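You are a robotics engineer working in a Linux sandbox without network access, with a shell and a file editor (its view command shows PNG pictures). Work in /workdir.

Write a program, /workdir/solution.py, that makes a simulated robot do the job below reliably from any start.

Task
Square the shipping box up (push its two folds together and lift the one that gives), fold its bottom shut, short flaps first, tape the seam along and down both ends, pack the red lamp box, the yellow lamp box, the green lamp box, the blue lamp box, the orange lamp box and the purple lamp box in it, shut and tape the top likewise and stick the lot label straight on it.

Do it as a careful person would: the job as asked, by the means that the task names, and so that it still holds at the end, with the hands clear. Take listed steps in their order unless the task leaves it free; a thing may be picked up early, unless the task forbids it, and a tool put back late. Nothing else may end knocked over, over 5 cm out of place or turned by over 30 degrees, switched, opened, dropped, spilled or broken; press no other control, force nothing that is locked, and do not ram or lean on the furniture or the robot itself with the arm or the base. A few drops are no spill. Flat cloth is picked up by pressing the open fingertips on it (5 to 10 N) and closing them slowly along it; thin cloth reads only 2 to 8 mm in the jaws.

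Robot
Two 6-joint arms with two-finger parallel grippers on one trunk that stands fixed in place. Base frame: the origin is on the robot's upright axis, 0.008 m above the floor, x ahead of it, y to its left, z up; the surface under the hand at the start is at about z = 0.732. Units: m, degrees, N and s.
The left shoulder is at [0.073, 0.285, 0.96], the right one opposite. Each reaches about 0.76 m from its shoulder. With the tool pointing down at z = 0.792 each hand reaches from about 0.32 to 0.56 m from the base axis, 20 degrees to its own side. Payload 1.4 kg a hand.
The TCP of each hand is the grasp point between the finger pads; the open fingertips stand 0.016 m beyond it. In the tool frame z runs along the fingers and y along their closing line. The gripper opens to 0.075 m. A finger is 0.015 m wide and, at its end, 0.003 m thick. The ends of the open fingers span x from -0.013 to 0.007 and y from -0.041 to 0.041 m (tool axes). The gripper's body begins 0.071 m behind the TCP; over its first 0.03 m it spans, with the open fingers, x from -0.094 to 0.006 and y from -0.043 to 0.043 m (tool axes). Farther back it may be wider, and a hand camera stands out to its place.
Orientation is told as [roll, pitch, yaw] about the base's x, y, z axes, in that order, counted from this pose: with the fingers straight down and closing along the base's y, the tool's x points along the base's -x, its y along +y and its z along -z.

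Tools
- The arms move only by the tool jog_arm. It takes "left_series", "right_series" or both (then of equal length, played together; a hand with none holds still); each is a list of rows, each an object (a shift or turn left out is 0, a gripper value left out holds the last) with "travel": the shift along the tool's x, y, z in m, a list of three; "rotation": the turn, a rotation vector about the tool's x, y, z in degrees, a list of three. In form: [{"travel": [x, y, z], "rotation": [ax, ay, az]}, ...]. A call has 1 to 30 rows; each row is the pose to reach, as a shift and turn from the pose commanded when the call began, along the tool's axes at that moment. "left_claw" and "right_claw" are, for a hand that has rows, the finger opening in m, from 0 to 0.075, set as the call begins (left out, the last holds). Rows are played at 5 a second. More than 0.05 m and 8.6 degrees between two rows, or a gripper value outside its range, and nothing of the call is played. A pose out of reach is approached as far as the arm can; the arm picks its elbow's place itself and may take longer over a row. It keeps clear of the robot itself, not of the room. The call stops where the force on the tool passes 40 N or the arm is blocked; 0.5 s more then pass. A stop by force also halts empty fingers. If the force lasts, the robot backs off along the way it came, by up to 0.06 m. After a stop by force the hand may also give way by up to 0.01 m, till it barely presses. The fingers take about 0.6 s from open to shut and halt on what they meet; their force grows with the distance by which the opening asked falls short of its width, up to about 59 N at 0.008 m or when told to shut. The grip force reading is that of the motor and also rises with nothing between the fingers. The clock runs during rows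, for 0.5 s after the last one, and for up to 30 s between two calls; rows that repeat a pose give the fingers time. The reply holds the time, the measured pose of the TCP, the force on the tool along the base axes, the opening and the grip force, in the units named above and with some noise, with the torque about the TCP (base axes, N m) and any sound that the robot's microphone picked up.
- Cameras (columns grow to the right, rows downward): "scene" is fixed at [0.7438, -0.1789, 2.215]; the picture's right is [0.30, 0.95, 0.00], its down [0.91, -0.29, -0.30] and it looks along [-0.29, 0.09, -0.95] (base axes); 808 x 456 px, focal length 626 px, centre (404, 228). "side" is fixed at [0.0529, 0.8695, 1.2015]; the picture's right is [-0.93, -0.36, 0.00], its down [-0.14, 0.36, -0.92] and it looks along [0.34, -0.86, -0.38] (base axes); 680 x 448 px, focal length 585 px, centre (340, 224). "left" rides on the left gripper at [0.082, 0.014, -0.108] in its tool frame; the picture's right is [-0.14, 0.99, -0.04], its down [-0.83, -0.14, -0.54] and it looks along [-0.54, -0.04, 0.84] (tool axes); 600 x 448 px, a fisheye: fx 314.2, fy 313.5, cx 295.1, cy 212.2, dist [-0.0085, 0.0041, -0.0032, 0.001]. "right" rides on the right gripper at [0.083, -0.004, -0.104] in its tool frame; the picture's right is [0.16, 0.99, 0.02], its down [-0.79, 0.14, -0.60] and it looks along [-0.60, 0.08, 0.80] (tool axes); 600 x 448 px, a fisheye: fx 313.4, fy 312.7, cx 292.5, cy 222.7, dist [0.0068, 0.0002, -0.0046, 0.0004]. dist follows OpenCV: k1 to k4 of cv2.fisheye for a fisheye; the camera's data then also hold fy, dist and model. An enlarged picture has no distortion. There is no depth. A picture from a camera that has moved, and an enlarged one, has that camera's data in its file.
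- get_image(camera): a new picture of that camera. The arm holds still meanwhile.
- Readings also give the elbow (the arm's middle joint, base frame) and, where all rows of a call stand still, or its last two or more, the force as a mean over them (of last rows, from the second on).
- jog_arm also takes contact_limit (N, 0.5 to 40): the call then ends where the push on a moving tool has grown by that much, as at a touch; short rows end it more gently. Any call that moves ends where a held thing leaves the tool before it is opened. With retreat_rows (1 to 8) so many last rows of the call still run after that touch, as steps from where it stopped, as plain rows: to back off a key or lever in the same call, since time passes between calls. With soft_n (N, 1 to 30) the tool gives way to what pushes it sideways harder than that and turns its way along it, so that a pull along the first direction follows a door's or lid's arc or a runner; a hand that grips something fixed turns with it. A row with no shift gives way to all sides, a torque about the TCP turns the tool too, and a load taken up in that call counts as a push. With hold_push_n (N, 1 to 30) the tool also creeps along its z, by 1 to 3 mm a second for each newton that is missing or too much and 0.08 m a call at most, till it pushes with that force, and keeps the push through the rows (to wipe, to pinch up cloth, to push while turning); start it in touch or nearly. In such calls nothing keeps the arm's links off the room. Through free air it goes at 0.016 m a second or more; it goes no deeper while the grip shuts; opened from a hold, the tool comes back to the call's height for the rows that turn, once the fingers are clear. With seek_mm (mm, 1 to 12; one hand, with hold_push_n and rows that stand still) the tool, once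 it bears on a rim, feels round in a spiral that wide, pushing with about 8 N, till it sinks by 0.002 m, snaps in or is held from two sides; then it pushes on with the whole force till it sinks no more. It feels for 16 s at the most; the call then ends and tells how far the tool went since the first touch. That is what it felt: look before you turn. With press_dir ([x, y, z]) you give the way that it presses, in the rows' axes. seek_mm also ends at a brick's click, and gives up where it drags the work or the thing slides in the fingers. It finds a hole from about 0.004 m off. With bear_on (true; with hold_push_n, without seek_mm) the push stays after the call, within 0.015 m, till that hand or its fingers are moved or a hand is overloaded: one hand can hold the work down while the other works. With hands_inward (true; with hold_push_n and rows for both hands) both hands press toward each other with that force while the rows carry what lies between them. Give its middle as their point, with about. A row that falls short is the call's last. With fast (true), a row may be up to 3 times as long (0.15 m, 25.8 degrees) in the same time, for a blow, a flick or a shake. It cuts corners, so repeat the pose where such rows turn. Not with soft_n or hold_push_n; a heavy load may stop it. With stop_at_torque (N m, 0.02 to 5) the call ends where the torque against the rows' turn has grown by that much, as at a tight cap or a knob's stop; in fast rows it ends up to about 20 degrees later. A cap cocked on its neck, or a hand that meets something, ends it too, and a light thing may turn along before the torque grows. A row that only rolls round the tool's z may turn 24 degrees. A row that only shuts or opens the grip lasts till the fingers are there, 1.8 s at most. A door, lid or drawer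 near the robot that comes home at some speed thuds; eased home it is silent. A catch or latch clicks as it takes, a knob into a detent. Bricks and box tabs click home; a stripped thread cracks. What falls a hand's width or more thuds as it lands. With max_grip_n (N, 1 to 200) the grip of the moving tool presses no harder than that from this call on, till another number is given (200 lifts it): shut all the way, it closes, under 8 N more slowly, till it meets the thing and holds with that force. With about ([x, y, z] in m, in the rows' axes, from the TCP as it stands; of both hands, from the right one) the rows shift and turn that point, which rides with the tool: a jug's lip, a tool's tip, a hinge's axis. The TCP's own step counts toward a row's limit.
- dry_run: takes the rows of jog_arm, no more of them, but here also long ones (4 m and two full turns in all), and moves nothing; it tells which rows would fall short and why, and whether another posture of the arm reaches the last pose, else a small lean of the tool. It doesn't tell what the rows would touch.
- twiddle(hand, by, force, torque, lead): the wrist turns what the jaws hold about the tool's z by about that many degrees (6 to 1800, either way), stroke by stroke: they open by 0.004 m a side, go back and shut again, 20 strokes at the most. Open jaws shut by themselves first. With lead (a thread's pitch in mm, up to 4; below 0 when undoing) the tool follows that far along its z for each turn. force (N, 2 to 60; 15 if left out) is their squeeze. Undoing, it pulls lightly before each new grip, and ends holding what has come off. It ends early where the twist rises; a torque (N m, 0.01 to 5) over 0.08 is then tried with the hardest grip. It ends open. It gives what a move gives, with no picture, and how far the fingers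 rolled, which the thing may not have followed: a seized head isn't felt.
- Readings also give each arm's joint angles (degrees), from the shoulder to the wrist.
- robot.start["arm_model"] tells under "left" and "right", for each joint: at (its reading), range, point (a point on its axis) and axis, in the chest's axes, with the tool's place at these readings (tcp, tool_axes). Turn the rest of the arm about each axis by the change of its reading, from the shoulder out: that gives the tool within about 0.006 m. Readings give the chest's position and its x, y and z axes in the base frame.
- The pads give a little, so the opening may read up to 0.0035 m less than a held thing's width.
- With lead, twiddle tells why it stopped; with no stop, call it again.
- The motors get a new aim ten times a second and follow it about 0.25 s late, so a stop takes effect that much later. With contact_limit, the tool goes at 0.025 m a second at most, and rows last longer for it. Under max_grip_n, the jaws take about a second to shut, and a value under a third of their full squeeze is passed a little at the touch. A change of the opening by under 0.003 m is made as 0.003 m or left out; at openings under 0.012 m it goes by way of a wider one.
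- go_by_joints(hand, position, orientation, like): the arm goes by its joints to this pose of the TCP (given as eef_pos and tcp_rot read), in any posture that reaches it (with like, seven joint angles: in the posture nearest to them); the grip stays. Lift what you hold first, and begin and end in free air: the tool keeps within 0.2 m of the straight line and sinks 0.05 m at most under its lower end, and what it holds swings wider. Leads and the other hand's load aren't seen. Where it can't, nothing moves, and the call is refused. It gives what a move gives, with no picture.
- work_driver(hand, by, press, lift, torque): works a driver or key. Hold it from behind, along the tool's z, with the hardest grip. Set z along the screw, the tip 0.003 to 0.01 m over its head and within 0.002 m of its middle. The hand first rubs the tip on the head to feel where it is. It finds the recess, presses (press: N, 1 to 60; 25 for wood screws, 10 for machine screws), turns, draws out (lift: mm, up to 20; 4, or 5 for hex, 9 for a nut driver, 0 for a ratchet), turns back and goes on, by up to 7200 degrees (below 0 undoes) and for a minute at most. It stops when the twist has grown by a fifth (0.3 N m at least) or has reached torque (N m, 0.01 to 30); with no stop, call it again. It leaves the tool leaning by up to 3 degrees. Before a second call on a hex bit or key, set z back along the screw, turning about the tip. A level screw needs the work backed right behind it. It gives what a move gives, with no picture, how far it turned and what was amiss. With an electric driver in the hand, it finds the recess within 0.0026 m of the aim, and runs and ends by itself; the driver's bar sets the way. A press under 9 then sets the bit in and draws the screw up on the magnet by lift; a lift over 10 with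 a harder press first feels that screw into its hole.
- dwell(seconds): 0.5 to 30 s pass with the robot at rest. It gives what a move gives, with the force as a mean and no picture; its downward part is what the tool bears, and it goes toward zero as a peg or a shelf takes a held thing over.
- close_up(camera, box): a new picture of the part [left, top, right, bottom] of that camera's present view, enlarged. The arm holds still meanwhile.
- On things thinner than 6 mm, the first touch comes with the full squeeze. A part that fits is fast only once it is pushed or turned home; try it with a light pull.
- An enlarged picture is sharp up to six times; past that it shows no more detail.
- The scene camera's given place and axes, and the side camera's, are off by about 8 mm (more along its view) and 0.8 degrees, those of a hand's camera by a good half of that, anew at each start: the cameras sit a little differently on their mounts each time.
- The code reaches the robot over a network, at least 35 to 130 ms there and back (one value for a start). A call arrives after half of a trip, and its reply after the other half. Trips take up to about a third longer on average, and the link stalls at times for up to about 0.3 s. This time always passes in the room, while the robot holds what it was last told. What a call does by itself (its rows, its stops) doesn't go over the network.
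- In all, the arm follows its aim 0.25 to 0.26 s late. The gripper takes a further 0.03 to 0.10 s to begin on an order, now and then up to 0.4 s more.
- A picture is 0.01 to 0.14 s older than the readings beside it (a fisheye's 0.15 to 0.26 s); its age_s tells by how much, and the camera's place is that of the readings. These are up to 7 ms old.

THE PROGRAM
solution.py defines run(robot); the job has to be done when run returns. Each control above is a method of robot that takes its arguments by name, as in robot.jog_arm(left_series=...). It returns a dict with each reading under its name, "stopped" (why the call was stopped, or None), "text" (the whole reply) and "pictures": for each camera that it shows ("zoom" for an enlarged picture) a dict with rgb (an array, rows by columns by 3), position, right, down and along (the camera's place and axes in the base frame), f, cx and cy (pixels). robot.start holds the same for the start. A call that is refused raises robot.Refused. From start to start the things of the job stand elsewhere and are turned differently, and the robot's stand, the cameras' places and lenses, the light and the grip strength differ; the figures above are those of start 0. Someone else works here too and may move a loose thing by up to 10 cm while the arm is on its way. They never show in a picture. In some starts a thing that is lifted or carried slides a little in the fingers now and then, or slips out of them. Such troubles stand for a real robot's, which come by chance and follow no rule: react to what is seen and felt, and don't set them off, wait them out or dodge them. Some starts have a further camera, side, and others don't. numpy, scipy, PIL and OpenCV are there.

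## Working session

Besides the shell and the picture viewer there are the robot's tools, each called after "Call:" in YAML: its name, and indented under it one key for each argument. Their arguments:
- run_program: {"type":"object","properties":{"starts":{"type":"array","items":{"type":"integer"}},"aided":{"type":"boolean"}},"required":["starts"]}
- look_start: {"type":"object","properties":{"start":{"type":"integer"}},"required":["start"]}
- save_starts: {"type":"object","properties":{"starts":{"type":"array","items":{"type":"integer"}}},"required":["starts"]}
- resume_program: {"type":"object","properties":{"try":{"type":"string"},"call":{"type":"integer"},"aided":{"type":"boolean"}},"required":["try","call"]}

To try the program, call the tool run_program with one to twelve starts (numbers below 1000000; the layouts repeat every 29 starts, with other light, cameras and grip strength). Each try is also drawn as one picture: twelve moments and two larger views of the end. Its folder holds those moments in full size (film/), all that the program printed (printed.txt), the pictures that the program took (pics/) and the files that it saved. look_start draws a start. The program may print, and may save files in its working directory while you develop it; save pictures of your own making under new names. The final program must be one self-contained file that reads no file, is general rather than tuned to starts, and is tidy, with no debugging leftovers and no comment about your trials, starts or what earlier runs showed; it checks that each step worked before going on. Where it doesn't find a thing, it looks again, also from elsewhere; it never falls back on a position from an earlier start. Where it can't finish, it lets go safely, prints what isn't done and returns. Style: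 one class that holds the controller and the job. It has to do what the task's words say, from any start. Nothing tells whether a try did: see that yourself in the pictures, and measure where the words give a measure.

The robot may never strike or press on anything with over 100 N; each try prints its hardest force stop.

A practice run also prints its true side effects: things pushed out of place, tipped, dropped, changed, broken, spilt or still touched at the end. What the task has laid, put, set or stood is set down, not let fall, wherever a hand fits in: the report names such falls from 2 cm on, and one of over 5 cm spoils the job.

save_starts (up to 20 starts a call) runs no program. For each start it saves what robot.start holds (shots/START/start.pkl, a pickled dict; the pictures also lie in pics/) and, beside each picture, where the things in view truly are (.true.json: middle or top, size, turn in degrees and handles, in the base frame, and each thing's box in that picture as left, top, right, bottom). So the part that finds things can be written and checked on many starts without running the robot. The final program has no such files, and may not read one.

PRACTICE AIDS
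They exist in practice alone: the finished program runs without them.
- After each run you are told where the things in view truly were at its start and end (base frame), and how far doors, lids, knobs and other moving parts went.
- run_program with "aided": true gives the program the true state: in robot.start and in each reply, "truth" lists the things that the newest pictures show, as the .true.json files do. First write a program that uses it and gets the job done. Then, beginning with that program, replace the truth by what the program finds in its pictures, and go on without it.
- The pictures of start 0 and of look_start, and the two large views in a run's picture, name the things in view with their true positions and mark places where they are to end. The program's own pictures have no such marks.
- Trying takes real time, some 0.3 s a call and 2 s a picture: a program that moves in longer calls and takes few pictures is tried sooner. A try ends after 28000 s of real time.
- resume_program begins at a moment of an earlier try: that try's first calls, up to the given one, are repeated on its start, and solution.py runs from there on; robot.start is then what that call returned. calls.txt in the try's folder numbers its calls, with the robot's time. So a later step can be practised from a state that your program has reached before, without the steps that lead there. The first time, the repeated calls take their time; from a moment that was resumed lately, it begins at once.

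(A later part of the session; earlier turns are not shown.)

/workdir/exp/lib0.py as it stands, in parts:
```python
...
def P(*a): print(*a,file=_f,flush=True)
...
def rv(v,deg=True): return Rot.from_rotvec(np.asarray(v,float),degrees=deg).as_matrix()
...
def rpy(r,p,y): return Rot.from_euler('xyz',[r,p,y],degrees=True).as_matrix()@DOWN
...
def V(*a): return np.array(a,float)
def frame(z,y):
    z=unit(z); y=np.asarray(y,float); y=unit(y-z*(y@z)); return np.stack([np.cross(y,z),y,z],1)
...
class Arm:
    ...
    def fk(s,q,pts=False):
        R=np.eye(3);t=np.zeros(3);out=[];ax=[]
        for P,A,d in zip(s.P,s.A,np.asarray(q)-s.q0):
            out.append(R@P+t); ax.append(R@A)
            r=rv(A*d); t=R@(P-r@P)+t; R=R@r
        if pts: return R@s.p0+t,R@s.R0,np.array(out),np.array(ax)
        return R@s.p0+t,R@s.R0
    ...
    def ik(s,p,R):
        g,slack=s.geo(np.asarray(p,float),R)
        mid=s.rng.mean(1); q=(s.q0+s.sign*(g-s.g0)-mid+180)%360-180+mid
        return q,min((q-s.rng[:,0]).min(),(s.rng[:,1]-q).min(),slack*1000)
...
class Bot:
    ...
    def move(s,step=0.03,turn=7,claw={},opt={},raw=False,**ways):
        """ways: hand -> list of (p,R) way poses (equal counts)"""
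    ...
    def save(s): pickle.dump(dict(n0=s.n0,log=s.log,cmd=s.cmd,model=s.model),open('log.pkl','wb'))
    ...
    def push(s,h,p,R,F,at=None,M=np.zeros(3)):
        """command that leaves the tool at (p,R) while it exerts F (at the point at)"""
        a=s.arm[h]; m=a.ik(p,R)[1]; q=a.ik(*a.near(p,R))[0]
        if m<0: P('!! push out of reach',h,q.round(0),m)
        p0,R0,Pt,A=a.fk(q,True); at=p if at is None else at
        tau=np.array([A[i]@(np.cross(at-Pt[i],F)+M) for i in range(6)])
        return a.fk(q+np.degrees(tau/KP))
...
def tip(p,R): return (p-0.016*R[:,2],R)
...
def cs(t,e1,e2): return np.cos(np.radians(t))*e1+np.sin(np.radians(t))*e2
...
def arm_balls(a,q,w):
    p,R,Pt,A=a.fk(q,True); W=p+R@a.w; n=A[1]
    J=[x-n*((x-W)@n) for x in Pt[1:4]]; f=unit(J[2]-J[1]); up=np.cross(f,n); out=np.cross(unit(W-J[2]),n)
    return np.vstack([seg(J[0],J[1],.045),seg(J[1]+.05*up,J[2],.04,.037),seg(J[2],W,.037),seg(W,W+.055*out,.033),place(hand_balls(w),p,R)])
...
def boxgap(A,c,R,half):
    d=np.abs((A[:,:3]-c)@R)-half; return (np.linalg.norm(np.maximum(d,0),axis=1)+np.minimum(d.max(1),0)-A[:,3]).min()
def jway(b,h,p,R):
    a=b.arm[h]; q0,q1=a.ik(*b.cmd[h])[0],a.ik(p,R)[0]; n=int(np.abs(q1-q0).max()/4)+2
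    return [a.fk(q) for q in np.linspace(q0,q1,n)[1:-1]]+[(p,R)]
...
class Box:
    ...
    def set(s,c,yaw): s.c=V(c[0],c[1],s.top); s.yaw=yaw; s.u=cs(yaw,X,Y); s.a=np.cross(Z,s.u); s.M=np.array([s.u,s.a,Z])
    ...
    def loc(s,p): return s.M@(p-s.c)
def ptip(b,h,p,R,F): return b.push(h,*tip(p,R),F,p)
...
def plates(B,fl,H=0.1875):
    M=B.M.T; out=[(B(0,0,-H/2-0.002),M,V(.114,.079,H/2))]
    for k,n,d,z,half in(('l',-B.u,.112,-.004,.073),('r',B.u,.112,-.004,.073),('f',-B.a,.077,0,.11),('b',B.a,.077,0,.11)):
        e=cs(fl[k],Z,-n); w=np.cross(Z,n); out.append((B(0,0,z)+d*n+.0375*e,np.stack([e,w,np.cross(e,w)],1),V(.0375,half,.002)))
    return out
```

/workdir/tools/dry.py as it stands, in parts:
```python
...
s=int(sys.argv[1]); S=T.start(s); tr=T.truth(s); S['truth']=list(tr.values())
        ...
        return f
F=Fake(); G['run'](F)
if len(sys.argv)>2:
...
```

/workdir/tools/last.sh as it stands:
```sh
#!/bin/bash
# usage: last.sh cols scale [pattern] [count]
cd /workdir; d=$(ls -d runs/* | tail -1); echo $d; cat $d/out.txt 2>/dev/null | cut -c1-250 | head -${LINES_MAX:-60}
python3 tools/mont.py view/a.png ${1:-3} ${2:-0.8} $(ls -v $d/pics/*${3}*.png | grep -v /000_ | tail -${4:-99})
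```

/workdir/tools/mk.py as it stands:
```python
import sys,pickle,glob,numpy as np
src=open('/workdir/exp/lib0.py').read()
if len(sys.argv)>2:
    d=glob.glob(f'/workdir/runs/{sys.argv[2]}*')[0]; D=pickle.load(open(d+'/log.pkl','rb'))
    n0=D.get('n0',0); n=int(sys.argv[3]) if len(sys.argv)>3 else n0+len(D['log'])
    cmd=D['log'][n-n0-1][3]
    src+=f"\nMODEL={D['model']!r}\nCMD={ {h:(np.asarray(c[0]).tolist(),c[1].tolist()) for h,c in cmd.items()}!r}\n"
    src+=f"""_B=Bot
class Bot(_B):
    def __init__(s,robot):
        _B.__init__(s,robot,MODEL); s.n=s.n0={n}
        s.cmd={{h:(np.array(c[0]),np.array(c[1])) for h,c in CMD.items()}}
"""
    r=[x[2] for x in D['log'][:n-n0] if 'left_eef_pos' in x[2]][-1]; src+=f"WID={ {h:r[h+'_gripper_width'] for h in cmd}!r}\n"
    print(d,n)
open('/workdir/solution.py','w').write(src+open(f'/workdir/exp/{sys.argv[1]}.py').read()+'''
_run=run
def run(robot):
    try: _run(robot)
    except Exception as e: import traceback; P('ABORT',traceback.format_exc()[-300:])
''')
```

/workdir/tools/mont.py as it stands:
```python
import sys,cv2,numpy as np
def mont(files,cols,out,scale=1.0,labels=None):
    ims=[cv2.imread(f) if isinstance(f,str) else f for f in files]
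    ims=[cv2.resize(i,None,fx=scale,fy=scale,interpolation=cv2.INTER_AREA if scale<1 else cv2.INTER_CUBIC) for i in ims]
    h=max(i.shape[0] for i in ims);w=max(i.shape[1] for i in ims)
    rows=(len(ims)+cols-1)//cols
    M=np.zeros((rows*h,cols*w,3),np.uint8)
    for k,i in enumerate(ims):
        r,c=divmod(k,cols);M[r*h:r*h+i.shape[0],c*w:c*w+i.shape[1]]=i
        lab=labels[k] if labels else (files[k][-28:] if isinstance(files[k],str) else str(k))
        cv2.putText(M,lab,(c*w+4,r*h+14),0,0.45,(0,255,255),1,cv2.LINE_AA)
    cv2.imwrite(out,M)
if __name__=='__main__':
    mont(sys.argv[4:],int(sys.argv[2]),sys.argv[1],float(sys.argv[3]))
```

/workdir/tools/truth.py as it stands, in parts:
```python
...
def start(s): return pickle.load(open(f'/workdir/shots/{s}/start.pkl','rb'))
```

Call:
resume_program:
  try: "022_start3"
  call: 54
  aided: true

```text
start 3: the program ran to its end; ended at 131 s after 37 calls; force stops 0; side effects: small carton back bottom is still touched; picture: runs/043_start3/film.png
truly, at the start (base frame, m): shipping box middle [0.472, 0.069, 0.735], turned -88.0 degrees; red lamp box middle [0.316, -0.224, 0.777], turned 42.0 degrees; shipping box inside top [0.423, 0.068, 0.811], turned -88.0 degrees; yellow lamp box middle [0.383, -0.257, 0.777], turned -160.0 degrees; green lamp box middle [0.384, -0.418, 0.777], turned -133.0 degrees; blue lamp box middle [0.371, -0.509, 0.777], turned 38.0 degrees; orange lamp box middle [0.493, -0.281, 0.777], turned 177.0 degrees; purple lamp box middle [0.378, -0.332, 0.777], turned -2.0 degrees; lot label middle [0.499, 0.501, 0.808], turned -67.0 degrees; shipping box front bottom flap middle [0.379, 0.066, 0.735], turned to 0.0 degrees (shut 90.0, open 0.0); shipping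 box back bottom flap middle [0.383, -0.083, 0.744], turned to 0.0 degrees (shut 90.0, open 0.0); shipping box left bottom flap middle [0.382, 0.102, 0.741], turned to 0.0 degrees (shut 90.0, open 0.0); shipping box back wall middle [0.477, -0.081, 0.744], turned to 178.0 degrees (shut 90.0, open 0.0); shipping box left wall middle [0.471, 0.104, 0.741], turned to 2.0 degrees (shut 90.0, open 0.0); shipping box back top flap middle [0.57, -0.078, 0.744], turned to 0.0 degrees (shut 90.0, open 0.0); shipping box left top flap middle [0.561, 0.107, 0.741], turned to 0.0 degrees (shut 90.0, open 0.0)
truly, at the end (base frame, m): shipping box middle [0.302, -0.077, 0.864], turned -55.0 degrees; red lamp box middle [0.316, -0.224, 0.777], turned 42.0 degrees; shipping box inside top [0.365, -0.032, 0.914], turned -55.0 degrees; yellow lamp box middle [0.383, -0.257, 0.777], turned -160.0 degrees; green lamp box middle [0.384, -0.418, 0.777], turned -133.0 degrees; blue lamp box middle [0.371, -0.509, 0.777], turned 38.0 degrees; orange lamp box middle [0.493, -0.281, 0.777], turned 177.0 degrees; purple lamp box middle [0.378, -0.332, 0.777], turned -2.0 degrees; lot label middle [0.499, 0.501, 0.808], turned -67.0 degrees; shipping box back bottom flap middle [0.424, 0.011, 0.958], turned to 4.5 degrees (shut 90.0, open 0.0); shipping box back wall middle [0.427, 0.013, 0.864], turned to 89.8 degrees (shut 90.0, open 0.0); shipping box left bottom flap middle [0.319, 0.033, 0.936], turned to 58.8 degrees (shut 90.0, open 0.0); shipping box right bottom flap middle [0.411, -0.098, 0.939], turned to 53.0 degrees (shut 90.0, open 0.0); shipping box left wall middle [0.3, 0.059, 0.864], turned to 90.2 degrees (shut 90.0, open 0.0); shipping box right wall middle [0.429, -0.123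, 0.865], turned to 90.2 degrees (shut 90.0, open 0.0); shipping box back top flap middle [0.428, 0.013, 0.771], turned to -1.4 degrees (shut 90.0, open 0.0)
truly, parts that move: shipping box front bottom flap turns from 90 (shut) to 0 (open) degrees: 0 at the start, 0 to 0 on the way, -0 at the end; shipping box back bottom flap turns from 90 (shut) to 0 (open) degrees: 0 at the start, -4.9 to 4.6 on the way, 4.5 at the end; shipping box left bottom flap turns from 90 (shut) to 0 (open) degrees: 0 at the start, -0.7 to 116.6 on the way, 58.8 at the end; shipping box back wall turns from 90 (shut) to 0 (open) degrees: 178 at the start, 89.8 to 178 on the way, 89.8 at the end; shipping box left wall turns from 90 (shut) to 0 (open) degrees: 2 at the start, 2 to 90.2 on the way, 90.2 at the end; shipping box back top flap turns from 90 (shut) to 0 (open) degrees: 0 at the start, -1.4 to 0.6 on the way, -1.4 at the end; shipping box left top flap turns from 90 (shut) to 0 (open) degrees: 0 at the start, 0 to 0.2 on the way, 0.2 at the end; shipping box right bottom flap turns from 90 (shut) to 0 (open) degrees: -0 at the start, -0 to 104.6 on the way, 53 at the end
```

```bash
cd /workdir; tools/last.sh 5 0.42 zoom 20
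```

```text
runs/043_start3
  [59] [0.372, -0.009, 0.864] -59.0 90 th [87.1, 87.1] bb=0.5 fb=0.0 lb=-0.0 rb=-0.0 rt=-0.0
    box [0.438  0.03   0.9205] -59.0  tips [-0.2817  0.0553  0.1652] [ 0.2287 -0.258   0.0128] F [0.7 1.3 3.4] [0.8 0.1 0.4]
  [62] [0.372, -0.009, 0.864] -59.0 90 th [87.1, 92.9] bb=0.5 fb=0.0 lb=-0.0 rb=3.9 rt=-0.0
    box [0.438  0.03   0.9205] -59.0  tips [-0.2815  0.0551  0.1651] [0.1298 0.0065 0.0621] F [0.1 0.6 1.4] [ 0.6 -1.4  6.4]
  [64] [0.372, -0.009, 0.864] -59.0 90 th [87.1, 92.9] bb=0.5 fb=0.0 lb=-0.0 rb=24.6 rt=-0.0
    box [0.438  0.03   0.9205] -59.0  tips [-0.2815  0.0551  0.1651] [0.103  0.0078 0.0566] F [1.4 0.9 0.6] [ 2.5 -3.   5. ]
  [66] [0.372, -0.009, 0.864] -59.0 90 th [87.2, 92.8] bb=0.2 fb=0.0 lb=-0.0 rb=59.7 rt=-0.0
    box [0.438  0.03   0.9205] -59.0  tips [-0.2815  0.0551  0.1651] [0.0695 0.0092 0.0268] F [0.7 0.8 0.7] [0.9 0.2 4.2]
!! push out of reach right [ 44.  60.  24.  84. 119.   3.] -5.699258447574129
  [68] [0.37, -0.009, 0.864] -60.0 90 th [87.4, 92.6] bb=-4.9 bt=0.6 fb=0.0 rb=104.5 rt=-0.0
    box [0.437  0.03   0.9205] -60.0  tips [-0.2819  0.051   0.1651] [ 0.0662  0.0127 -0.009 ] F [1.1 0.4 0.3] [0.1 3.3 7.6]
!! push out of reach right [36. 56. 24. 84. 98. -0.] -6.470831188629789
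!! push out of reach right [ 39.  55.  24.  84. 108.  -1.] -15.594936603444909
  [70] [0.366, -0.007, 0.864] -60.0 90 th [87.8, 92.2] bb=-3.7 fb=0.0 lb=-0.0 rb=53.1 rt=-0.0
    box [0.433  0.031  0.9205] -60.0  tips [-0.2791  0.054   0.1651] [0.1151 0.0118 0.1055] F [-0.  -0.2  0.9] [ 3.4 -4.4 -3.1]
  [73] [0.363, 0.0, 0.864] -59.0 90 th [87.8, 92.2] bb=-3.7 fb=0.0 lb=2.4 lt=0.2 rb=52.9
    box [0.429  0.04   0.9205] -59.0  tips [-0.2683  0.0576  0.1651] [-0.1231  0.0087  0.0722] F [2.1 1.  0.2] [-0.7 -2.9  6. ]
  [75] [0.363, 0.001, 0.864] -59.0 90 th [87.8, 92.2] bb=-3.7 fb=0.0 lb=23.1 lt=0.2 rb=52.9
    box [0.429  0.04   0.9205] -59.0  tips [-0.2683  0.0576  0.1651] [-0.0961  0.008   0.0665] F [ 0.3 -0.3  0.7] [-1.   0.3  7.4]
  [77] [0.363, 0.001, 0.864] -59.0 90 th [87.8, 92.2] bb=-3.7 fb=0.0 lb=68.5 rb=52.9
    box [0.429  0.04   0.9205] -59.0  tips [-0.2683  0.0576  0.1651] [-0.0626  0.0048  0.0245] F [0.  0.8 0.3] [-0.3  3.4  4.2]
  [79] [0.366, -0.008, 0.864] -59.0 90 th [87.3, 92.7] bb=-3.7 fb=-0.0 lb=116.6 lt=0.2 rb=52.9
    box [0.432  0.032  0.9205] -59.0  tips [-0.2767  0.0592  0.1651] [-0.0624  0.004  -0.0228] F [-0.2  0.6  0.5] [-2.2  6.9  4.2]
!! push out of reach right [45. 58. 24. 80. 88. 20.] -6.317340503573243
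!! push out of reach right [46. 56. 24. 79. 88. 21.] -15.954060778321288
!! push out of reach right [43. 55. 24. 79. 78. 22.] -11.66858990091757
  [81] [0.366, -0.007, 0.864] -59.0 90 th [87.4, 92.6] bb=-3.7 fb=-0.0 lb=59.0 lt=0.2 rb=52.9
    box [0.431  0.032  0.9205] -59.0  tips [-0.2762  0.0601  0.1651] [-0.1092  0.009   0.1015] F [-0.9  0.9  0.7] [-0.8  6.1  1.9]
  [85] [0.365, -0.007, 0.864] -59.0 90 th [92.6, 87.4] bb=-1.2 fb=-0.0 lb=58.9 rb=52.9
    box [0.431  0.032  0.9205] -59.0  tips [0.0001 0.0955 0.0587] [ 0.1886 -0.2289  0.1291] F [-0.3  0.9 10.1] [-1.   0.6  0.9]
  [87] [0.354, -0.017, 0.864] -60.0 90 th [90.4, 89.6] bb=4.0 fb=-0.0 lb=58.9 rb=53.0
    box [0.421  0.021  0.9205] -60.0  tips [-0.0059  0.0901  0.06  ] [ 0.188  -0.2114  0.1291] F [3.8 3.2 9.1] [-0.1  0.9  1.3]
  [89] [0.342, -0.028, 0.864] -61.0 90 th [89.9, 90.1] bb=4.6 fb=-0.0 lb=58.9 rb=53.1
    box [0.409  0.01   0.9205] -61.0  tips [-0.0065  0.0897  0.0598] [ 0.1879 -0.1923  0.1291] F [-2.9  4.3 11.8] [-0.8  1.6  0.9]
  [91] [0.302, -0.077, 0.864] -55.0 90 th [89.8, 90.2] bb=4.5 bt=-1.4 lb=58.8 rb=53.0
    box [ 0.365  -0.032   0.9205] -55.0  tips [-0.0042  0.1152  0.0027] [ 0.1575 -0.1506  0.1291] F [-0.1 -0.4  6.9] [-0.   1.   1.3]
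ABORT                                                                                       ~~~~^^
  File "solution.py", line 256, in look
    if np.linalg.norm(B.c-c0)>0.035: b.save(); raise SystemError('moved')
                                               ^^^^^^^^^^^^^^^^^^^^^^^^^^
SystemError: moved
```

```bash
cd /workdir
cat >> exp/lib0.py <<'E'
class Flap:
    def __init__(s,b,B,h,k,sk,off=0.005):
        s.b,s.B,s.h,s.k,s.sk,s.off=b,B,h,k,sk,off
    def geo(s):
        B=s.B; n,d,z,M={'l':(-B.u,.112,-.004,.27),'r':(B.u,.112,-.004,.27),'f':(-B.a,.077,0,.42),'b':(B.a,.077,0,.42)}[s.k]
        C=B(0,0,z)+d*n; w=np.cross(Z,n); w=w*np.sign(w@(C-s.b.arm[s.h].P[0])); return C+s.off*w,n,w,M/0.42
    def ori(s,sl,sk):
        C,n,w,m=s.geo(); N=-cs(sl,Z,n); D=cs(sk,cs(sl,n,-Z),w); R=frame(cs(13,D,N),N)
        return R if R[:,0]@w<0 else R@rv(Z*180)
    def edge(s,al,F,up=0):
        C,n,w,m=s.geo(); E=C+0.075*cs(al,Z,-n)+up*Z; p=E+0.027*cs(30,n,-Z)+0.003*cs(30,Z,n)
        return s.b.push(s.h,*tip(p,s.ori(30,s.sk)),-F*m*cs(10,Z,n),E)
    def face(s,al,F,sl,up=0,sk=None):
        C,n,w,m=s.geo(); p=C+0.054*cs(al,Z,-n)+0.004*Z+up*Z
        return ptip(s.b,s.h,p,s.ori(sl,s.sk*0.5 if sk is None else sk),-F*m*Z)
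E
cat > exp/e25.py <<'E'
def run(robot):
    b=Bot(robot); T=0.733
    B=Box(b,T+0.1875); B.set((0.433,0.031),-60); fl=dict(l=0,r=53,f=0,b=0)
    global EXTRA; EXTRA=lambda pose:([],plates(B,fl))
    c0=B.c
    def look(cam='side'):
        B.look(cam); b.save()
        if np.linalg.norm(B.c-c0)>0.035: raise SystemError('moved')
    def ori(t,lean): return rv(B.u*lean)@frame(cs(t,-Z,-B.u),np.cross(cs(t,-Z,-B.u),cs(t,-B.u,Z)))
    def edge(al,F,lean,y,up=0):
        E=B(-0.112,y,-0.004+up)+0.075*cs(al,Z,B.u); R=ori(25,lean)
        return b.push('right',E-R@V(-0.026,0,-0.006),R,-F*cs(10,Z,-B.u),E)
    def both(z,t,F,lean=0,y=-0.02,x=0):
        p=B(-0.057,y,z); R=ori(t,lean)
        return b.push('right',p-R@V(-0.008,0,0.016),R,-F*Z,B(x,y,z))
    b.move(right=jway(b,'right',*edge(0,0,25,0.01,0.04)),claw={'right':0})
    b.move(right=[edge(0,0,25,0.01,0.005),edge(5,6.5,25,0.01)],step=0.012); look()
    fl['l']=60; b.move(right=[edge(15,8.4,24,0.01),edge(30,5.8,22,0.01),edge(45,4.8,19,0.008),edge(60,4.8,15,0.005)],step=0.008); look()
    fl.update(l=95,r=95); b.move(right=[both(0.008,33,5,8,-0.005,-0.057),both(-0.008,42,7,3,-0.012,-0.03),both(-0.008,51,9,0,-0.02,-0.005)],step=0.008,turn=4); look()
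    F=Flap(b,B,'left','b',55,-0.05)
    b.move(left=jway(b,'left',*F.edge(0,0,0.04)),claw={'left':0})
    b.move(left=[F.edge(0,0,0.005),F.edge(5,10)],step=0.012); look()
    fl['b']=38; b.move(left=[F.edge(15,13),F.edge(30,9),F.edge(38,8)],step=0.008); look('scene')
    b.move(right=[both(0.0,51,0),both(0.03,51,0),both(0.10,51,0,10,-0.03)],step=0.015); look()
    b.move(right=jway(b,'right',V(0.33,-0.25,1.08),rpy(0,-25,20)))
    fl['b']=60; b.move(left=[F.edge(45,8),F.edge(60,8)],step=0.008); look()
    fl['b']=90; b.move(left=[F.face(75,8,50),F.face(92,9,62),F.face(92,9,62)],step=0.008); look()
    fl['b']=48; b.move(left=[F.face(75,3,62),F.face(50,0,62),F.face(40,0,55,0.01),F.edge(20,0,0.05)],step=0.015); look()
    F=Flap(b,B,'left','f',35)
    b.move(left=jway(b,'left',*F.edge(0,0,0.04)))
    b.move(left=[F.edge(0,0,0.005),F.edge(5,10)],step=0.012); look()
    fl['f']=60; b.move(left=[F.edge(15,13),F.edge(30,9),F.edge(45,8),F.edge(60,8)],step=0.008); look()
    fl['f']=90; b.move(left=[F.face(75,8,50),F.face(92,9,62),F.face(92,9,62)],step=0.008); look()
    fl['f']=48; b.move(left=[F.face(75,3,62),F.face(50,0,62),F.face(40,0,55,0.01),F.edge(20,0,0.05)],step=0.015); look()
E
python3 tools/mk.py e25 043 70; python3 tools/dry.py 3 4,7 2>&1| head -30; head -5 /tmp/dry/out.txt
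```

```text
/workdir/runs/043_start3 70
1 arms 92 lamps 214 margin 9 17 box 186 33 [ -1.  -8.  84.  79.  85. -10.] [ 46.  35.  58.  56.  75. 101.]
2 arms 88 lamps 214 margin 9 13 box 186 44 [ -1.  -8.  84.  79.  85. -10.] [ 46.  35.  58.  56.  73. 105.]
3 arms 89 lamps 214 margin 9 13 box 186 -2 [ -1.  -8.  84.  79.  85. -10.] [ 45.  36.  71.  51.  75. 104.]
4 arms 114 lamps 212 margin 9 14 box 189 -4 [ -1.  -8.  84.  79.  85. -10.] [38. 41. 67. 58. 70. 98.]
5 arms 162 lamps 163 margin 9 21 box 189 -59 [ -1.  -8.  84.  79.  85. -10.] [29. 53. 67. 65. 45. 89.]
6 arms 49 lamps 163 margin 13 23 box 41 -59 [ 22.  -3. 121.   2.  79. -68.] [29. 53. 67. 65. 45. 89.]
7 arms 21 lamps 163 margin 43 23 box -3 -59 [ 24.   2. 132.   4.  79. -67.] [29. 53. 67. 65. 45. 89.]
8 arms 31 lamps 163 margin 37 23 box -11 -59 [ 30.  -2. 138.  -3.  84. -64.] [29. 53. 67. 65. 45. 89.]
9 arms 9 lamps 169 margin 37 16 box -11 -52 [ 30.  -2. 138.  -3.  84. -64.] [29. 37. 64. 69. 39. 89.]
10 arms 22 lamps 212 margin 37 14 box -11 19 [ 30.  -2. 138.  -3.  84. -64.] [  9.  -9.  90.  74.  86. -10.]
11 arms 317 lamps 213 margin 32 14 box -11 187 [ 33.  -2. 143.  -8.  87. -62.] [  9.  -9.  90.  74.  86. -10.]
12 arms 232 lamps 213 margin 38 14 box -11 187 [ 33.  16. 104.  39.  88. -36.] [  9.  -9.  90.  74.  86. -10.]
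13 arms 238 lamps 213 margin 45 14 box -0 187 [ 26.  -7. 123.   3.  82. -66.] [  9.  -9.  90.  74.  86. -10.]
14 arms 199 lamps 213 margin 24 14 box 43 187 [29. 28. 70. 64. 38.  1.] [  9.  -9.  90.  74.  86. -10.]
15 arms 202 lamps 213 margin 26 14 box 7 187 [28. 32. 80. 57. 46. -2.] [  9.  -9.  90.  74.  86. -10.]
16 arms 251 lamps 213 margin 25 14 box -8 240 [ 22.  43.  69.  63.  43. -12.] [  9.  -9.  90.  74.  86. -10.]
17 arms 228 lamps 213 margin 3 14 box -8 240 [ 32.  47.  56.  73.  72. -20.] [  9.  -9.  90.  74.  86. -10.]
18 arms 193 lamps 213 margin 2 14 box -4 238 [26. 33. 61. 72. 38. -4.] [  9.  -9.  90.  74.  86. -10.]
!! push out of reach left [ 29.  53.  38.  86.  59. -22.] -1.9128269193970482
!! push out of reach left [ 32.  46.  39.  86.  63. -18.] -4.733193041453262
```

View /workdir/view/a.png

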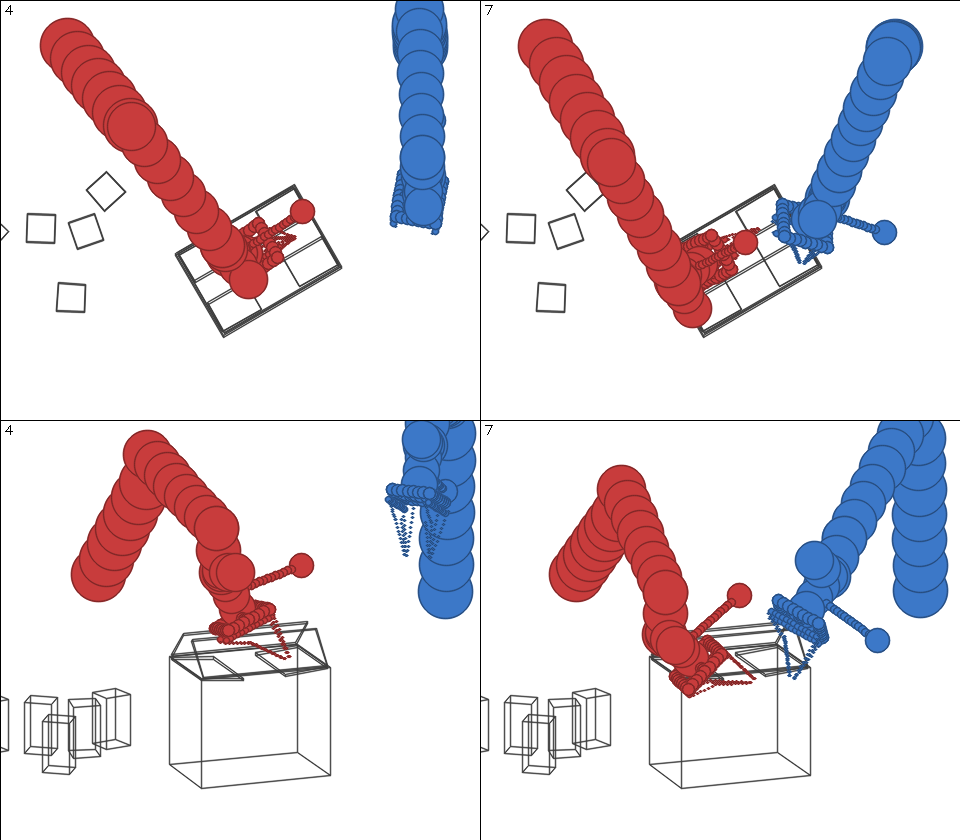

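```bash
cd /workdir; python3 - <<'E'
import sys; sys.path[:0]=['tools','exp']
from lib0 import *; import truth as T
S=T.start(3); a=Arm(S['arm_model']['right'])
class b: pass
B=Box(b,0.9205); B.set((0.433,0.031),-60)
q=V(29,53,67,65,45,89); p,R,Pt,A=a.fk(q,True)
print(a.w,[B.loc(x).round(3) for x in Pt], B.loc(p+R@a.w))
Bs=arm_balls(a,q,0)
for k,pl in zip('Wlrfb',plates(B,dict(l=95,r=95,f=0,b=0))):
    g=[boxgap(x[None],*pl) for x in Bs]; i=np.argmin(g); print(k,round(g[i],3),i,len(Bs),B.loc(Bs[i,:3]).round(3),Bs[i,3])
E
```

```text
[-0.044   0.0001 -0.1663] [array([ 0.1  , -0.489, -0.001]), array([ 0.1  , -0.469,  0.039]), array([ 0.104, -0.258,  0.198]), array([ 0.108, -0.016,  0.128]), array([0.109, 0.017, 0.051]), array([ 0.083, -0.024,  0.029])] [ 0.1083 -0.0221  0.0542]
W -0.056 140 209 [ 0.059 -0.018 -0.055] 0.003
l 0.006 43 209 [-0.032 -0.035 -0.019] 0.002
r -0.017 24 209 [ 0.061 -0.025  0.007] 0.031
f 0.006 107 209 [ 0.047 -0.059 -0.004] 0.01
b 0.009 20 209 [0.109 0.033 0.049] 0.033
```

Call:
resume_program:
  try: "043_start3"
  call: 70
  aided: true

```text
start 3: the program ran to its end; ended at 133 s after 20 calls; force stops 0; side effects: small carton back bottom is still touched; picture: runs/044_start3/film.png
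truly, at the start (base frame, m): shipping box middle [0.472, 0.069, 0.735], turned -88.0 degrees; red lamp box middle [0.316, -0.224, 0.777], turned 42.0 degrees; shipping box inside top [0.423, 0.068, 0.811], turned -88.0 degrees; yellow lamp box middle [0.383, -0.257, 0.777], turned -160.0 degrees; green lamp box middle [0.384, -0.418, 0.777], turned -133.0 degrees; blue lamp box middle [0.371, -0.509, 0.777], turned 38.0 degrees; orange lamp box middle [0.493, -0.281, 0.777], turned 177.0 degrees; purple lamp box middle [0.378, -0.332, 0.777], turned -2.0 degrees; lot label middle [0.499, 0.501, 0.808], turned -67.0 degrees; shipping box front bottom flap middle [0.379, 0.066, 0.735], turned to 0.0 degrees (shut 90.0, open 0.0); shipping box back bottom flap middle [0.383, -0.083, 0.744], turned to 0.0 degrees (shut 90.0, open 0.0); shipping box left bottom flap middle [0.382, 0.102, 0.741], turned to 0.0 degrees (shut 90.0, open 0.0); shipping box back wall middle [0.477, -0.081, 0.744], turned to 178.0 degrees (shut 90.0, open 0.0); shipping box left wall middle [0.471, 0.104, 0.741], turned to 2.0 degrees (shut 90.0, open 0.0); shipping box back top flap middle [0.57, -0.078, 0.744], turned to 0.0 degrees (shut 90.0, open 0.0); shipping box left top flap middle [0.561, 0.107, 0.741], turned to 0.0 degrees (shut 90.0, open 0.0)
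truly, at the end (base frame, m): shipping box middle [0.384, -0.083, 0.863], turned -39.0 degrees; red lamp box middle [0.316, -0.224, 0.777], turned 42.0 degrees; shipping box inside top [0.432, -0.024, 0.913], turned -39.0 degrees; yellow lamp box middle [0.383, -0.257, 0.777], turned -160.0 degrees; green lamp box middle [0.384, -0.418, 0.777], turned -133.0 degrees; blue lamp box middle [0.371, -0.509, 0.777], turned 38.0 degrees; orange lamp box middle [0.493, -0.281, 0.777], turned 177.0 degrees; purple lamp box middle [0.378, -0.332, 0.777], turned -2.0 degrees; lot label middle [0.499, 0.501, 0.808], turned -67.0 degrees; shipping box back bottom flap middle [0.479, 0.03, 0.957], turned to 8.2 degrees (shut 90.0, open 0.0); shipping box left bottom flap middle [0.373, 0.024, 0.931], turned to 65.5 degrees (shut 90.0, open 0.0); shipping box back wall middle [0.482, 0.035, 0.864], turned to 90.9 degrees (shut 90.0, open 0.0); shipping box left wall middle [0.346, 0.047, 0.864], turned to 89.1 degrees (shut 90.0, open 0.0); shipping box front bottom flap middle [0.383, -0.083, 0.957], turned to 0.0 degrees (shut 90.0, open 0.0); shipping box right bottom flap middle [0.491, -0.071, 0.924], turned to 76.4 degrees (shut 90.0, open 0.0); shipping box left top flap middle [0.347, 0.047, 0.774], turned to 0.2 degrees (shut 90.0, open 0.0)
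truly, parts that move: shipping box front bottom flap turns from 90 (shut) to 0 (open) degrees: 0 at the start, 0 to 0 on the way, 0 at the end; shipping box back bottom flap turns from 90 (shut) to 0 (open) degrees: 0 at the start, -4.9 to 8.2 on the way, 8.2 at the end; shipping box left bottom flap turns from 90 (shut) to 0 (open) degrees: 0 at the start, -0.6 to 93.7 on the way, 65.5 at the end; shipping box back wall turns from 90 (shut) to 0 (open) degrees: 178 at the start, 89.6 to 178 on the way, 90.9 at the end; shipping box left wall turns from 90 (shut) to 0 (open) degrees: 2 at the start, 2 to 90.4 on the way, 89.1 at the end; shipping box back top flap turns from 90 (shut) to 0 (open) degrees: 0 at the start, 0 to 0.6 on the way, 0.6 at the end; shipping box left top flap turns from 90 (shut) to 0 (open) degrees: 0 at the start, 0 to 0.2 on the way, 0.2 at the end; shipping box right bottom flap turns from 90 (shut) to 0 (open) degrees: -0 at the start, -0 to 104.6 on the way, 76.4 at the end
```

```bash
cd /workdir; tools/last.sh 4 0.5 zoom 12
```

```text
runs/044_start3
  [75] [0.364, 0.0, 0.864] -60.0 90 th [87.6, 92.4] bb=-3.7 fb=0.0 lb=0.0 lt=0.2 rb=53.0
    box [0.43   0.039  0.9205] -60.0  tips [-0.2706  0.0526  0.1653] [-0.1318  0.0152  0.0742] F [0.4 0.6 0.3] [-0.9  0.9  8.4]
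  [77] [0.363, 0.003, 0.866] -60.0 90 th [87.7, 92.3] bb=-3.7 fb=0.0 lb=65.3 lt=0.2 rb=53.4
    box [0.429  0.042  0.9205] -60.0  tips [-0.2675  0.052   0.1653] [-0.0707  0.0109  0.0311] F [0.9 1.9 1.5] [ 2.5 -5.6  3.3]
  [79] [0.371, -0.027, 0.864] -55.0 90 th [90.4, 89.6] bb=-4.6 fb=0.0 lb=93.6 lt=0.2 rb=101.9
    box [0.434  0.017  0.9205] -55.0  tips [-0.2853  0.0853  0.1653] [-0.0938 -0.0035 -0.0031] F [1.1 0.3 0.9] [-1.9  0.5  6.3]
  [82] [0.371, -0.027, 0.864] -55.0 90 th [90.4, 89.6] bb=-4.4 fb=0.0 lb=93.6 lt=0.2 rb=101.8
    box [0.434  0.016  0.9205] -55.0  tips [-0.0591  0.0976  0.0541] [-0.0946 -0.0032 -0.0031] F [-0.9  1.5  8.8] [-2.6  1.   5.9]
  [85] [0.378, -0.031, 0.864] -49.0 90 th [87.4, 92.6] bb=5.1 fb=0.0 lb=93.7 lt=0.2 rb=100.7
    box [0.436  0.019  0.9205] -49.0  tips [-0.0497  0.0839  0.0562] [-0.0937  0.0011 -0.0029] F [5.6 7.2 6.8] [-0.1  1.   7.5]
!! push out of reach right [27. 59. 48. 87. 41. 71.] -3.712497605560941
!! push out of reach right [27. 55. 49. 87. 40. 73.] -11.418745212815224
!! push out of reach right [27. 45. 52. 87. 38. 71.] -8.316715611852999
  [87] [0.395, -0.059, 0.864] -41.0 90 th [90.9, 89.1] bb=8.1 fb=0.0 lb=65.6 lt=0.2 rb=76.5
    box [ 0.445  -0.001   0.9205] -41.0  tips [-0.0522  0.0819  0.0539] [-0.0872 -0.0126  0.1021] F [1.5 3.3 7.3] [-3.5 -5.1 -2.5]
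  [90] [0.384, -0.083, 0.863] -39.0 90 th [90.9, 89.1] bb=8.2 fb=0.0 lb=65.5 lt=0.2 rb=76.4
    box [ 0.432  -0.024   0.9205] -39.0  tips [-0.0521  0.0855  0.0583] [ 0.0651 -0.233   0.1445] F [-4.6  4.5 13.3] [0.1 1.3 1. ]
ABORT 8),F.edge(60,8)],step=0.008); look()
                                                                     ~~~~^^
  File "solution.py", line 265, in look
    if np.linalg.norm(B.c-c0)>0.035: raise SystemError('moved')
                                     ^^^^^^^^^^^^^^^^^^^^^^^^^^
SystemError: moved
```

View /workdir/view/a.png

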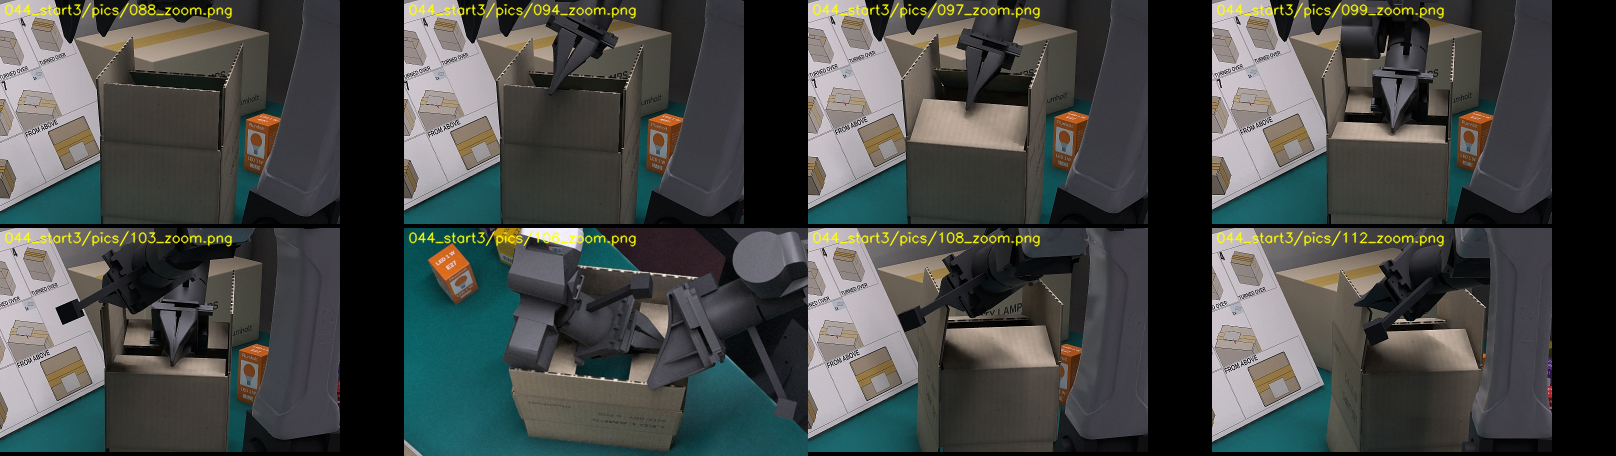

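```bash
cd /workdir; sed -i "s/^F=Fake(); G\['run'\](F)/G['run'].__globals__['KP']=np.full(6,float(os.environ.get('KP',0))) if os.environ.get('KP') else KP\nF=Fake(); G['run'](F)/" tools/dry.py
python3 - <<'E'
import sys; sys.path[:0]=['tools','exp']
from lib0 import *; import truth as T
S=T.start(3); a=Arm(S['arm_model']['right'])
class b: pass
B=Box(b,0.9205)
for yaw in(-50,-60,-70):
  B.set((0.433,0.031),yaw)
  for lean,y in((0,-0.02),(10,-0.01),(15,-0.002),(20,0.005),(25,0.015)):
    R=rv(B.u*lean)@frame(cs(51,-Z,-B.u),np.cross(cs(51,-Z,-B.u),cs(51,-B.u,Z)))
    q,m=a.ik(B(-0.052,y,-0.005)-R@V(-0.008,0,0.016),R); Bs=arm_balls(a,q,0)
    print(yaw,lean,q.round(),'front',round(1000*boxgap(Bs,*plates(B,dict(l=95,r=95,f=0,b=0))[3])),'back',[round(1000*boxgap(Bs,*plates(B,dict(l=95,r=95,f=0,b=x))[4])) for x in(0,15,30,40,50)])
E
```

```text
-50 0 [28. 63. 43. 89. 40. 72.] front 12 back [12, -6, -18, -16, -7]
-50 10 [28. 56. 55. 74. 38. 71.] front 11 back [15, -3, -13, -11, -6]
-50 15 [28. 55. 58. 67. 37. 71.] front 14 back [15, -3, -11, -9, -8]
-50 20 [28. 53. 62. 60. 36. 71.] front 13 back [15, -2, -9, -7, -11]
-50 25 [28. 52. 65. 53. 35. 72.] front 16 back [13, -3, -9, -6, -12]
-60 0 [29. 51. 65. 66. 39. 88.] front 12 back [7, -10, -17, -11, -4]
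-60 10 [28. 46. 73. 52. 39. 88.] front 11 back [15, -2, -7, -3, -6]
-60 15 [28. 45. 76. 46. 39. 88.] front 14 back [16, 0, -5, 0, -8]
-60 20 [28. 44. 79. 39. 39. 88.] front 13 back [18, 3, -2, -1, -11]
-60 25 [28. 44. 81. 32. 38. 88.] front 14 back [18, 3, -1, -6, -12]
-70 0 [ 29.  42.  81.  46.  40. 104.] front 12 back [12, -3, -5, 1, -4]
-70 10 [ 29.  39.  87.  33.  41. 104.] front 11 back [22, 8, 4, 4, -6]
-70 15 [ 29.  38.  89.  27.  42. 103.] front 14 back [24, 10, 7, 2, -7]
-70 20 [ 29.  37.  92.  21.  43. 103.] front 10 back [27, 13, 9, -1, -11]
-70 25 [ 29.  38.  93.  15.  44. 102.] front 7 back [21, 13, 7, -6, -12]
```

```bash
cd /workdir; python3 - <<'E'
s=open('exp/e25.py').read()
s=s.replace("def both(z,t,F,lean=0,y=-0.02,x=0):\n        p=B(-0.057,y,z)","def both(z,t,F,x=0,lean=22):\n        y=-0.002-0.4*max(z,0)*0; p=B(-0.05,y,z)")
s=s.replace("[edge(15,8.4,24,0.01),edge(30,5.8,22,0.01),edge(45,4.8,19,0.008),edge(60,4.8,15,0.005)]","[edge(15,8.4,24,0),edge(30,5.8,22,0),edge(45,4.8,22,0),edge(60,4.8,22,0)]").replace(",25,0.01",",25,0")
s=s.replace("[both(0.008,33,5,8,-0.005,-0.057),both(-0.008,42,7,3,-0.012,-0.03),both(-0.008,51,9,0,-0.02,-0.005)]","[both(0.008,30,4,-0.05),both(-0.012,38,5.5,-0.04),both(-0.008,51,7.5,-0.012)]")
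s=s.replace("[both(0.0,51,0),both(0.03,51,0),both(0.10,51,0,10,-0.03)]","[both(0.0,51,0),(lambda x:(x[0]-0.01*B.a,x[1]))(both(0.03,51,0)),(lambda x:(x[0]-0.03*B.a,x[1]))(both(0.10,51,0))]")
open('exp/e25.py','w').write(s)
E
python3 tools/mk.py e25 043 70; KP=1e6 python3 tools/dry.py 3 2>&1| head -10|cut -c1-60; head -5 /tmp/dry/out.txt
```

```text
/workdir/runs/043_start3 70
1 arms 98 lamps 214 margin 9 16 box 186 36 [ -1.  -8.  84.  
2 arms 94 lamps 214 margin 9 12 box 186 44 [ -1.  -8.  84.  
3 arms 95 lamps 214 margin 9 12 box 186 13 [ -1.  -8.  84.  
4 arms 111 lamps 213 margin 9 14 box 189 11 [ -1.  -8.  84. 
5 arms 166 lamps 191 margin 9 21 box 189 -31 [ -1.  -8.  84.
6 arms 60 lamps 191 margin 13 31 box 41 -31 [ 22.  -3. 121. 
7 arms 51 lamps 191 margin 47 31 box 4 -31 [ 23.  -1. 128.  
8 arms 31 lamps 191 margin 40 31 box 0 -31 [ 30.  -5. 135. -
9 arms -0 lamps 195 margin 40 31 box 0 -23 [ 30.  -5. 135. -
10 arms 7 lamps 212 margin 40 14 box 0 13 [ 30.  -5. 135. -1
!! push out of reach left [ 29.  53.  38.  86.  59. -22.] -1.9128269193970482
!! push out of reach left [ 32.  46.  39.  86.  63. -18.] -4.733193041453262
```

```bash
cd /workdir; sed -i 's/(x\[0\]-0.01\*B.a,x\[1\])/(x[0]-0.01*B.a+0.012*B.u,x[1])/; s/(x\[0\]-0.03\*B.a,x\[1\])/(x[0]-0.03*B.a+0.08*B.u,x[1])/' exp/e25.py; python3 tools/mk.py e25 043 70; KP=1e6 python3 tools/dry.py 3 2>&1| sed -n 9,10p|cut -c1-60
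```

```text
/workdir/runs/043_start3 70
9 arms 32 lamps 195 margin 40 18 box 0 -23 [ 30.  -5. 135. -
10 arms 82 lamps 212 margin 40 14 box 0 35 [ 30.  -5. 135. -
```

Call:
resume_program:
  try: "043_start3"
  call: 70
  aided: true

```text
start 3: the program ran to its end; ended at 139 s after 24 calls; force stops 0; side effects: none; picture: runs/045_start3/film.png
truly, at the start (base frame, m): shipping box middle [0.472, 0.069, 0.735], turned -88.0 degrees; red lamp box middle [0.316, -0.224, 0.777], turned 42.0 degrees; shipping box inside top [0.423, 0.068, 0.811], turned -88.0 degrees; yellow lamp box middle [0.383, -0.257, 0.777], turned -160.0 degrees; green lamp box middle [0.384, -0.418, 0.777], turned -133.0 degrees; blue lamp box middle [0.371, -0.509, 0.777], turned 38.0 degrees; orange lamp box middle [0.493, -0.281, 0.777], turned 177.0 degrees; purple lamp box middle [0.378, -0.332, 0.777], turned -2.0 degrees; lot label middle [0.499, 0.501, 0.808], turned -67.0 degrees; shipping box front bottom flap middle [0.379, 0.066, 0.735], turned to 0.0 degrees (shut 90.0, open 0.0); shipping box back bottom flap middle [0.383, -0.083, 0.744], turned to 0.0 degrees (shut 90.0, open 0.0); shipping box left bottom flap middle [0.382, 0.102, 0.741], turned to 0.0 degrees (shut 90.0, open 0.0); shipping box back wall middle [0.477, -0.081, 0.744], turned to 178.0 degrees (shut 90.0, open 0.0); shipping box left wall middle [0.471, 0.104, 0.741], turned to 2.0 degrees (shut 90.0, open 0.0); shipping box back top flap middle [0.57, -0.078, 0.744], turned to 0.0 degrees (shut 90.0, open 0.0); shipping box left top flap middle [0.561, 0.107, 0.741], turned to 0.0 degrees (shut 90.0, open 0.0)
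truly, at the end (base frame, m): shipping box middle [0.337, -0.105, 0.864], turned -41.0 degrees; red lamp box middle [0.316, -0.224, 0.777], turned 42.0 degrees; shipping box inside top [0.387, -0.047, 0.914], turned -41.0 degrees; yellow lamp box middle [0.383, -0.257, 0.777], turned -160.0 degrees; green lamp box middle [0.384, -0.418, 0.777], turned -133.0 degrees; blue lamp box middle [0.371, -0.509, 0.777], turned 38.0 degrees; orange lamp box middle [0.493, -0.281, 0.777], turned 177.0 degrees; purple lamp box middle [0.378, -0.332, 0.777], turned -2.0 degrees; lot label middle [0.499, 0.501, 0.808], turned -67.0 degrees; shipping box back bottom flap middle [0.436, 0.0, 0.957], turned to 14.0 degrees (shut 90.0, open 0.0); shipping box left bottom flap middle [0.331, 0.0, 0.93], turned to 69.1 degrees (shut 90.0, open 0.0); shipping box front bottom flap middle [0.336, -0.105, 0.958], turned to -0.5 degrees (shut 90.0, open 0.0); shipping box back wall middle [0.442, 0.007, 0.864], turned to 92.6 degrees (shut 90.0, open 0.0); shipping box right bottom flap middle [0.446, -0.096, 0.918], turned to 87.8 degrees (shut 90.0, open 0.0); shipping box left wall middle [0.305, 0.025, 0.864], turned to 87.4 degrees (shut 90.0, open 0.0); shipping box right wall middle [0.474, -0.122, 0.864], turned to 87.4 degrees (shut 90.0, open 0.0)
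truly, parts that move: shipping box front bottom flap turns from 90 (shut) to 0 (open) degrees: 0 at the start, -0.5 to 0 on the way, -0.5 at the end; shipping box back bottom flap turns from 90 (shut) to 0 (open) degrees: 0 at the start, -3.7 to 29.2 on the way, 14 at the end; shipping box left bottom flap turns from 90 (shut) to 0 (open) degrees: 0 at the start, -0.6 to 101.2 on the way, 69.1 at the end; shipping box back wall turns from 90 (shut) to 0 (open) degrees: 178 at the start, 91.4 to 178 on the way, 92.6 at the end; shipping box left wall turns from 90 (shut) to 0 (open) degrees: 2 at the start, 2 to 88.6 on the way, 87.4 at the end; shipping box back top flap turns from 90 (shut) to 0 (open) degrees: 0 at the start, 0 to 0 on the way, 0 at the end; shipping box left top flap turns from 90 (shut) to 0 (open) degrees: 0 at the start, 0 to 0.2 on the way, 0.2 at the end; shipping box right bottom flap turns from 90 (shut) to 0 (open) degrees: 53.1 at the start, 53 to 119.1 on the way, 87.8 at the end
```

```bash
cd /workdir; tools/last.sh 4 0.5 zoom 12
```

```text
runs/045_start3
  [75] [0.362, 0.003, 0.864] -62.0 90 th [87.6, 92.4] bb=-3.7 fb=0.0 lb=0.4 lt=0.2 rb=53.0
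    box [0.43   0.039  0.9205] -62.0  tips [-0.2723  0.0431  0.1653] [-0.1328  0.0025  0.0739] F [0.4 0.8 0.8] [-0.9  1.3  9.7]
  [77] [0.361, 0.011, 0.864] -63.0 90 th [87.7, 92.3] bb=-3.7 fb=0.0 lb=64.4 lt=0.2 rb=53.8
    box [0.429  0.046  0.9205] -63.0  tips [-0.2663  0.0361  0.1653] [-0.0685  0.      0.0327] F [-0.1  0.9  1.3] [ 2.2 -2.1  5.8]
  [79] [0.371, -0.011, 0.864] -59.0 90 th [88.6, 91.4] bb=-3.7 fb=0.0 lb=100.7 lt=0.2 rb=119.0
    box [0.437  0.028  0.9205] -59.0  tips [-0.2827  0.057   0.1653] [-0.0782 -0.0038 -0.0054] F [0.1 0.6 1.4] [-2.1 -2.2  4.8]
  [82] [0.371, -0.012, 0.864] -59.0 90 th [88.6, 91.4] bb=0.6 fb=0.0 lb=100.8 lt=0.2 rb=119.0
    box [0.437  0.028  0.9205] -59.0  tips [-0.0585  0.0942  0.0513] [-0.0782 -0.0038 -0.0055] F [-3.9 -0.9  9.1] [-1.6 -0.8  5.5]
  [85] [0.371, -0.012, 0.864] -59.0 90 th [88.6, 91.4] bb=24.0 fb=0.0 lb=101.2 lt=0.2 rb=119.1
    box [0.437  0.028  0.9205] -59.0  tips [-0.0579  0.0654  0.0471] [-0.078  -0.0039 -0.0059] F [-1.5  2.2  8.7] [-1.5 -1.1  5.9]
  [87] [0.371, -0.012, 0.864] -59.0 90 th [88.5, 91.5] bb=23.9 fb=-0.5 lb=80.0 rb=86.1
    box [0.437  0.028  0.9205] -59.0  tips [-0.0578  0.0653  0.0471] [ 0.0249 -0.0346  0.1058] F [-2.3  1.8  8.7] [-4.2 -6.2 -1.9]
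  [90] [0.364, -0.019, 0.864] -59.0 90 th [88.4, 91.6] bb=25.1 fb=-0.5 lb=80.3 lt=0.2 rb=86.4
    box [0.43   0.02   0.9205] -59.0  tips [-0.057   0.0652  0.0468] [ 0.1805 -0.2157  0.1452] F [-3.5  3.5  9.1] [-0.6  0.1  0.7]
  [92] [0.364, -0.043, 0.864] -59.0 90 th [88.2, 91.8] bb=29.2 fb=-0.5 lb=81.1 lt=0.2 rb=87.2
    box [ 0.429  -0.003   0.9205] -59.0  tips [-0.063   0.0661  0.0355] [ 0.1613 -0.203   0.1452] F [-1.6  3.  14.7] [0.7 0.3 1.5]
  [94] [0.337, -0.105, 0.864] -41.0 90 th [92.6, 87.4] bb=14.0 fb=-0.5 lb=69.1 rb=87.8
    box [ 0.387  -0.047   0.9205] -41.0  tips [-0.022   0.1502  0.1081] [ 0.0935 -0.1822  0.1452] F [ 2.1 -0.3  1. ] [0.2 1.2 0.5]
ABORT                                                                                                           ~~~~^^
  File "solution.py", line 265, in look
    if np.linalg.norm(B.c-c0)>0.035: raise SystemError('moved')
                                     ^^^^^^^^^^^^^^^^^^^^^^^^^^
SystemError: moved
```

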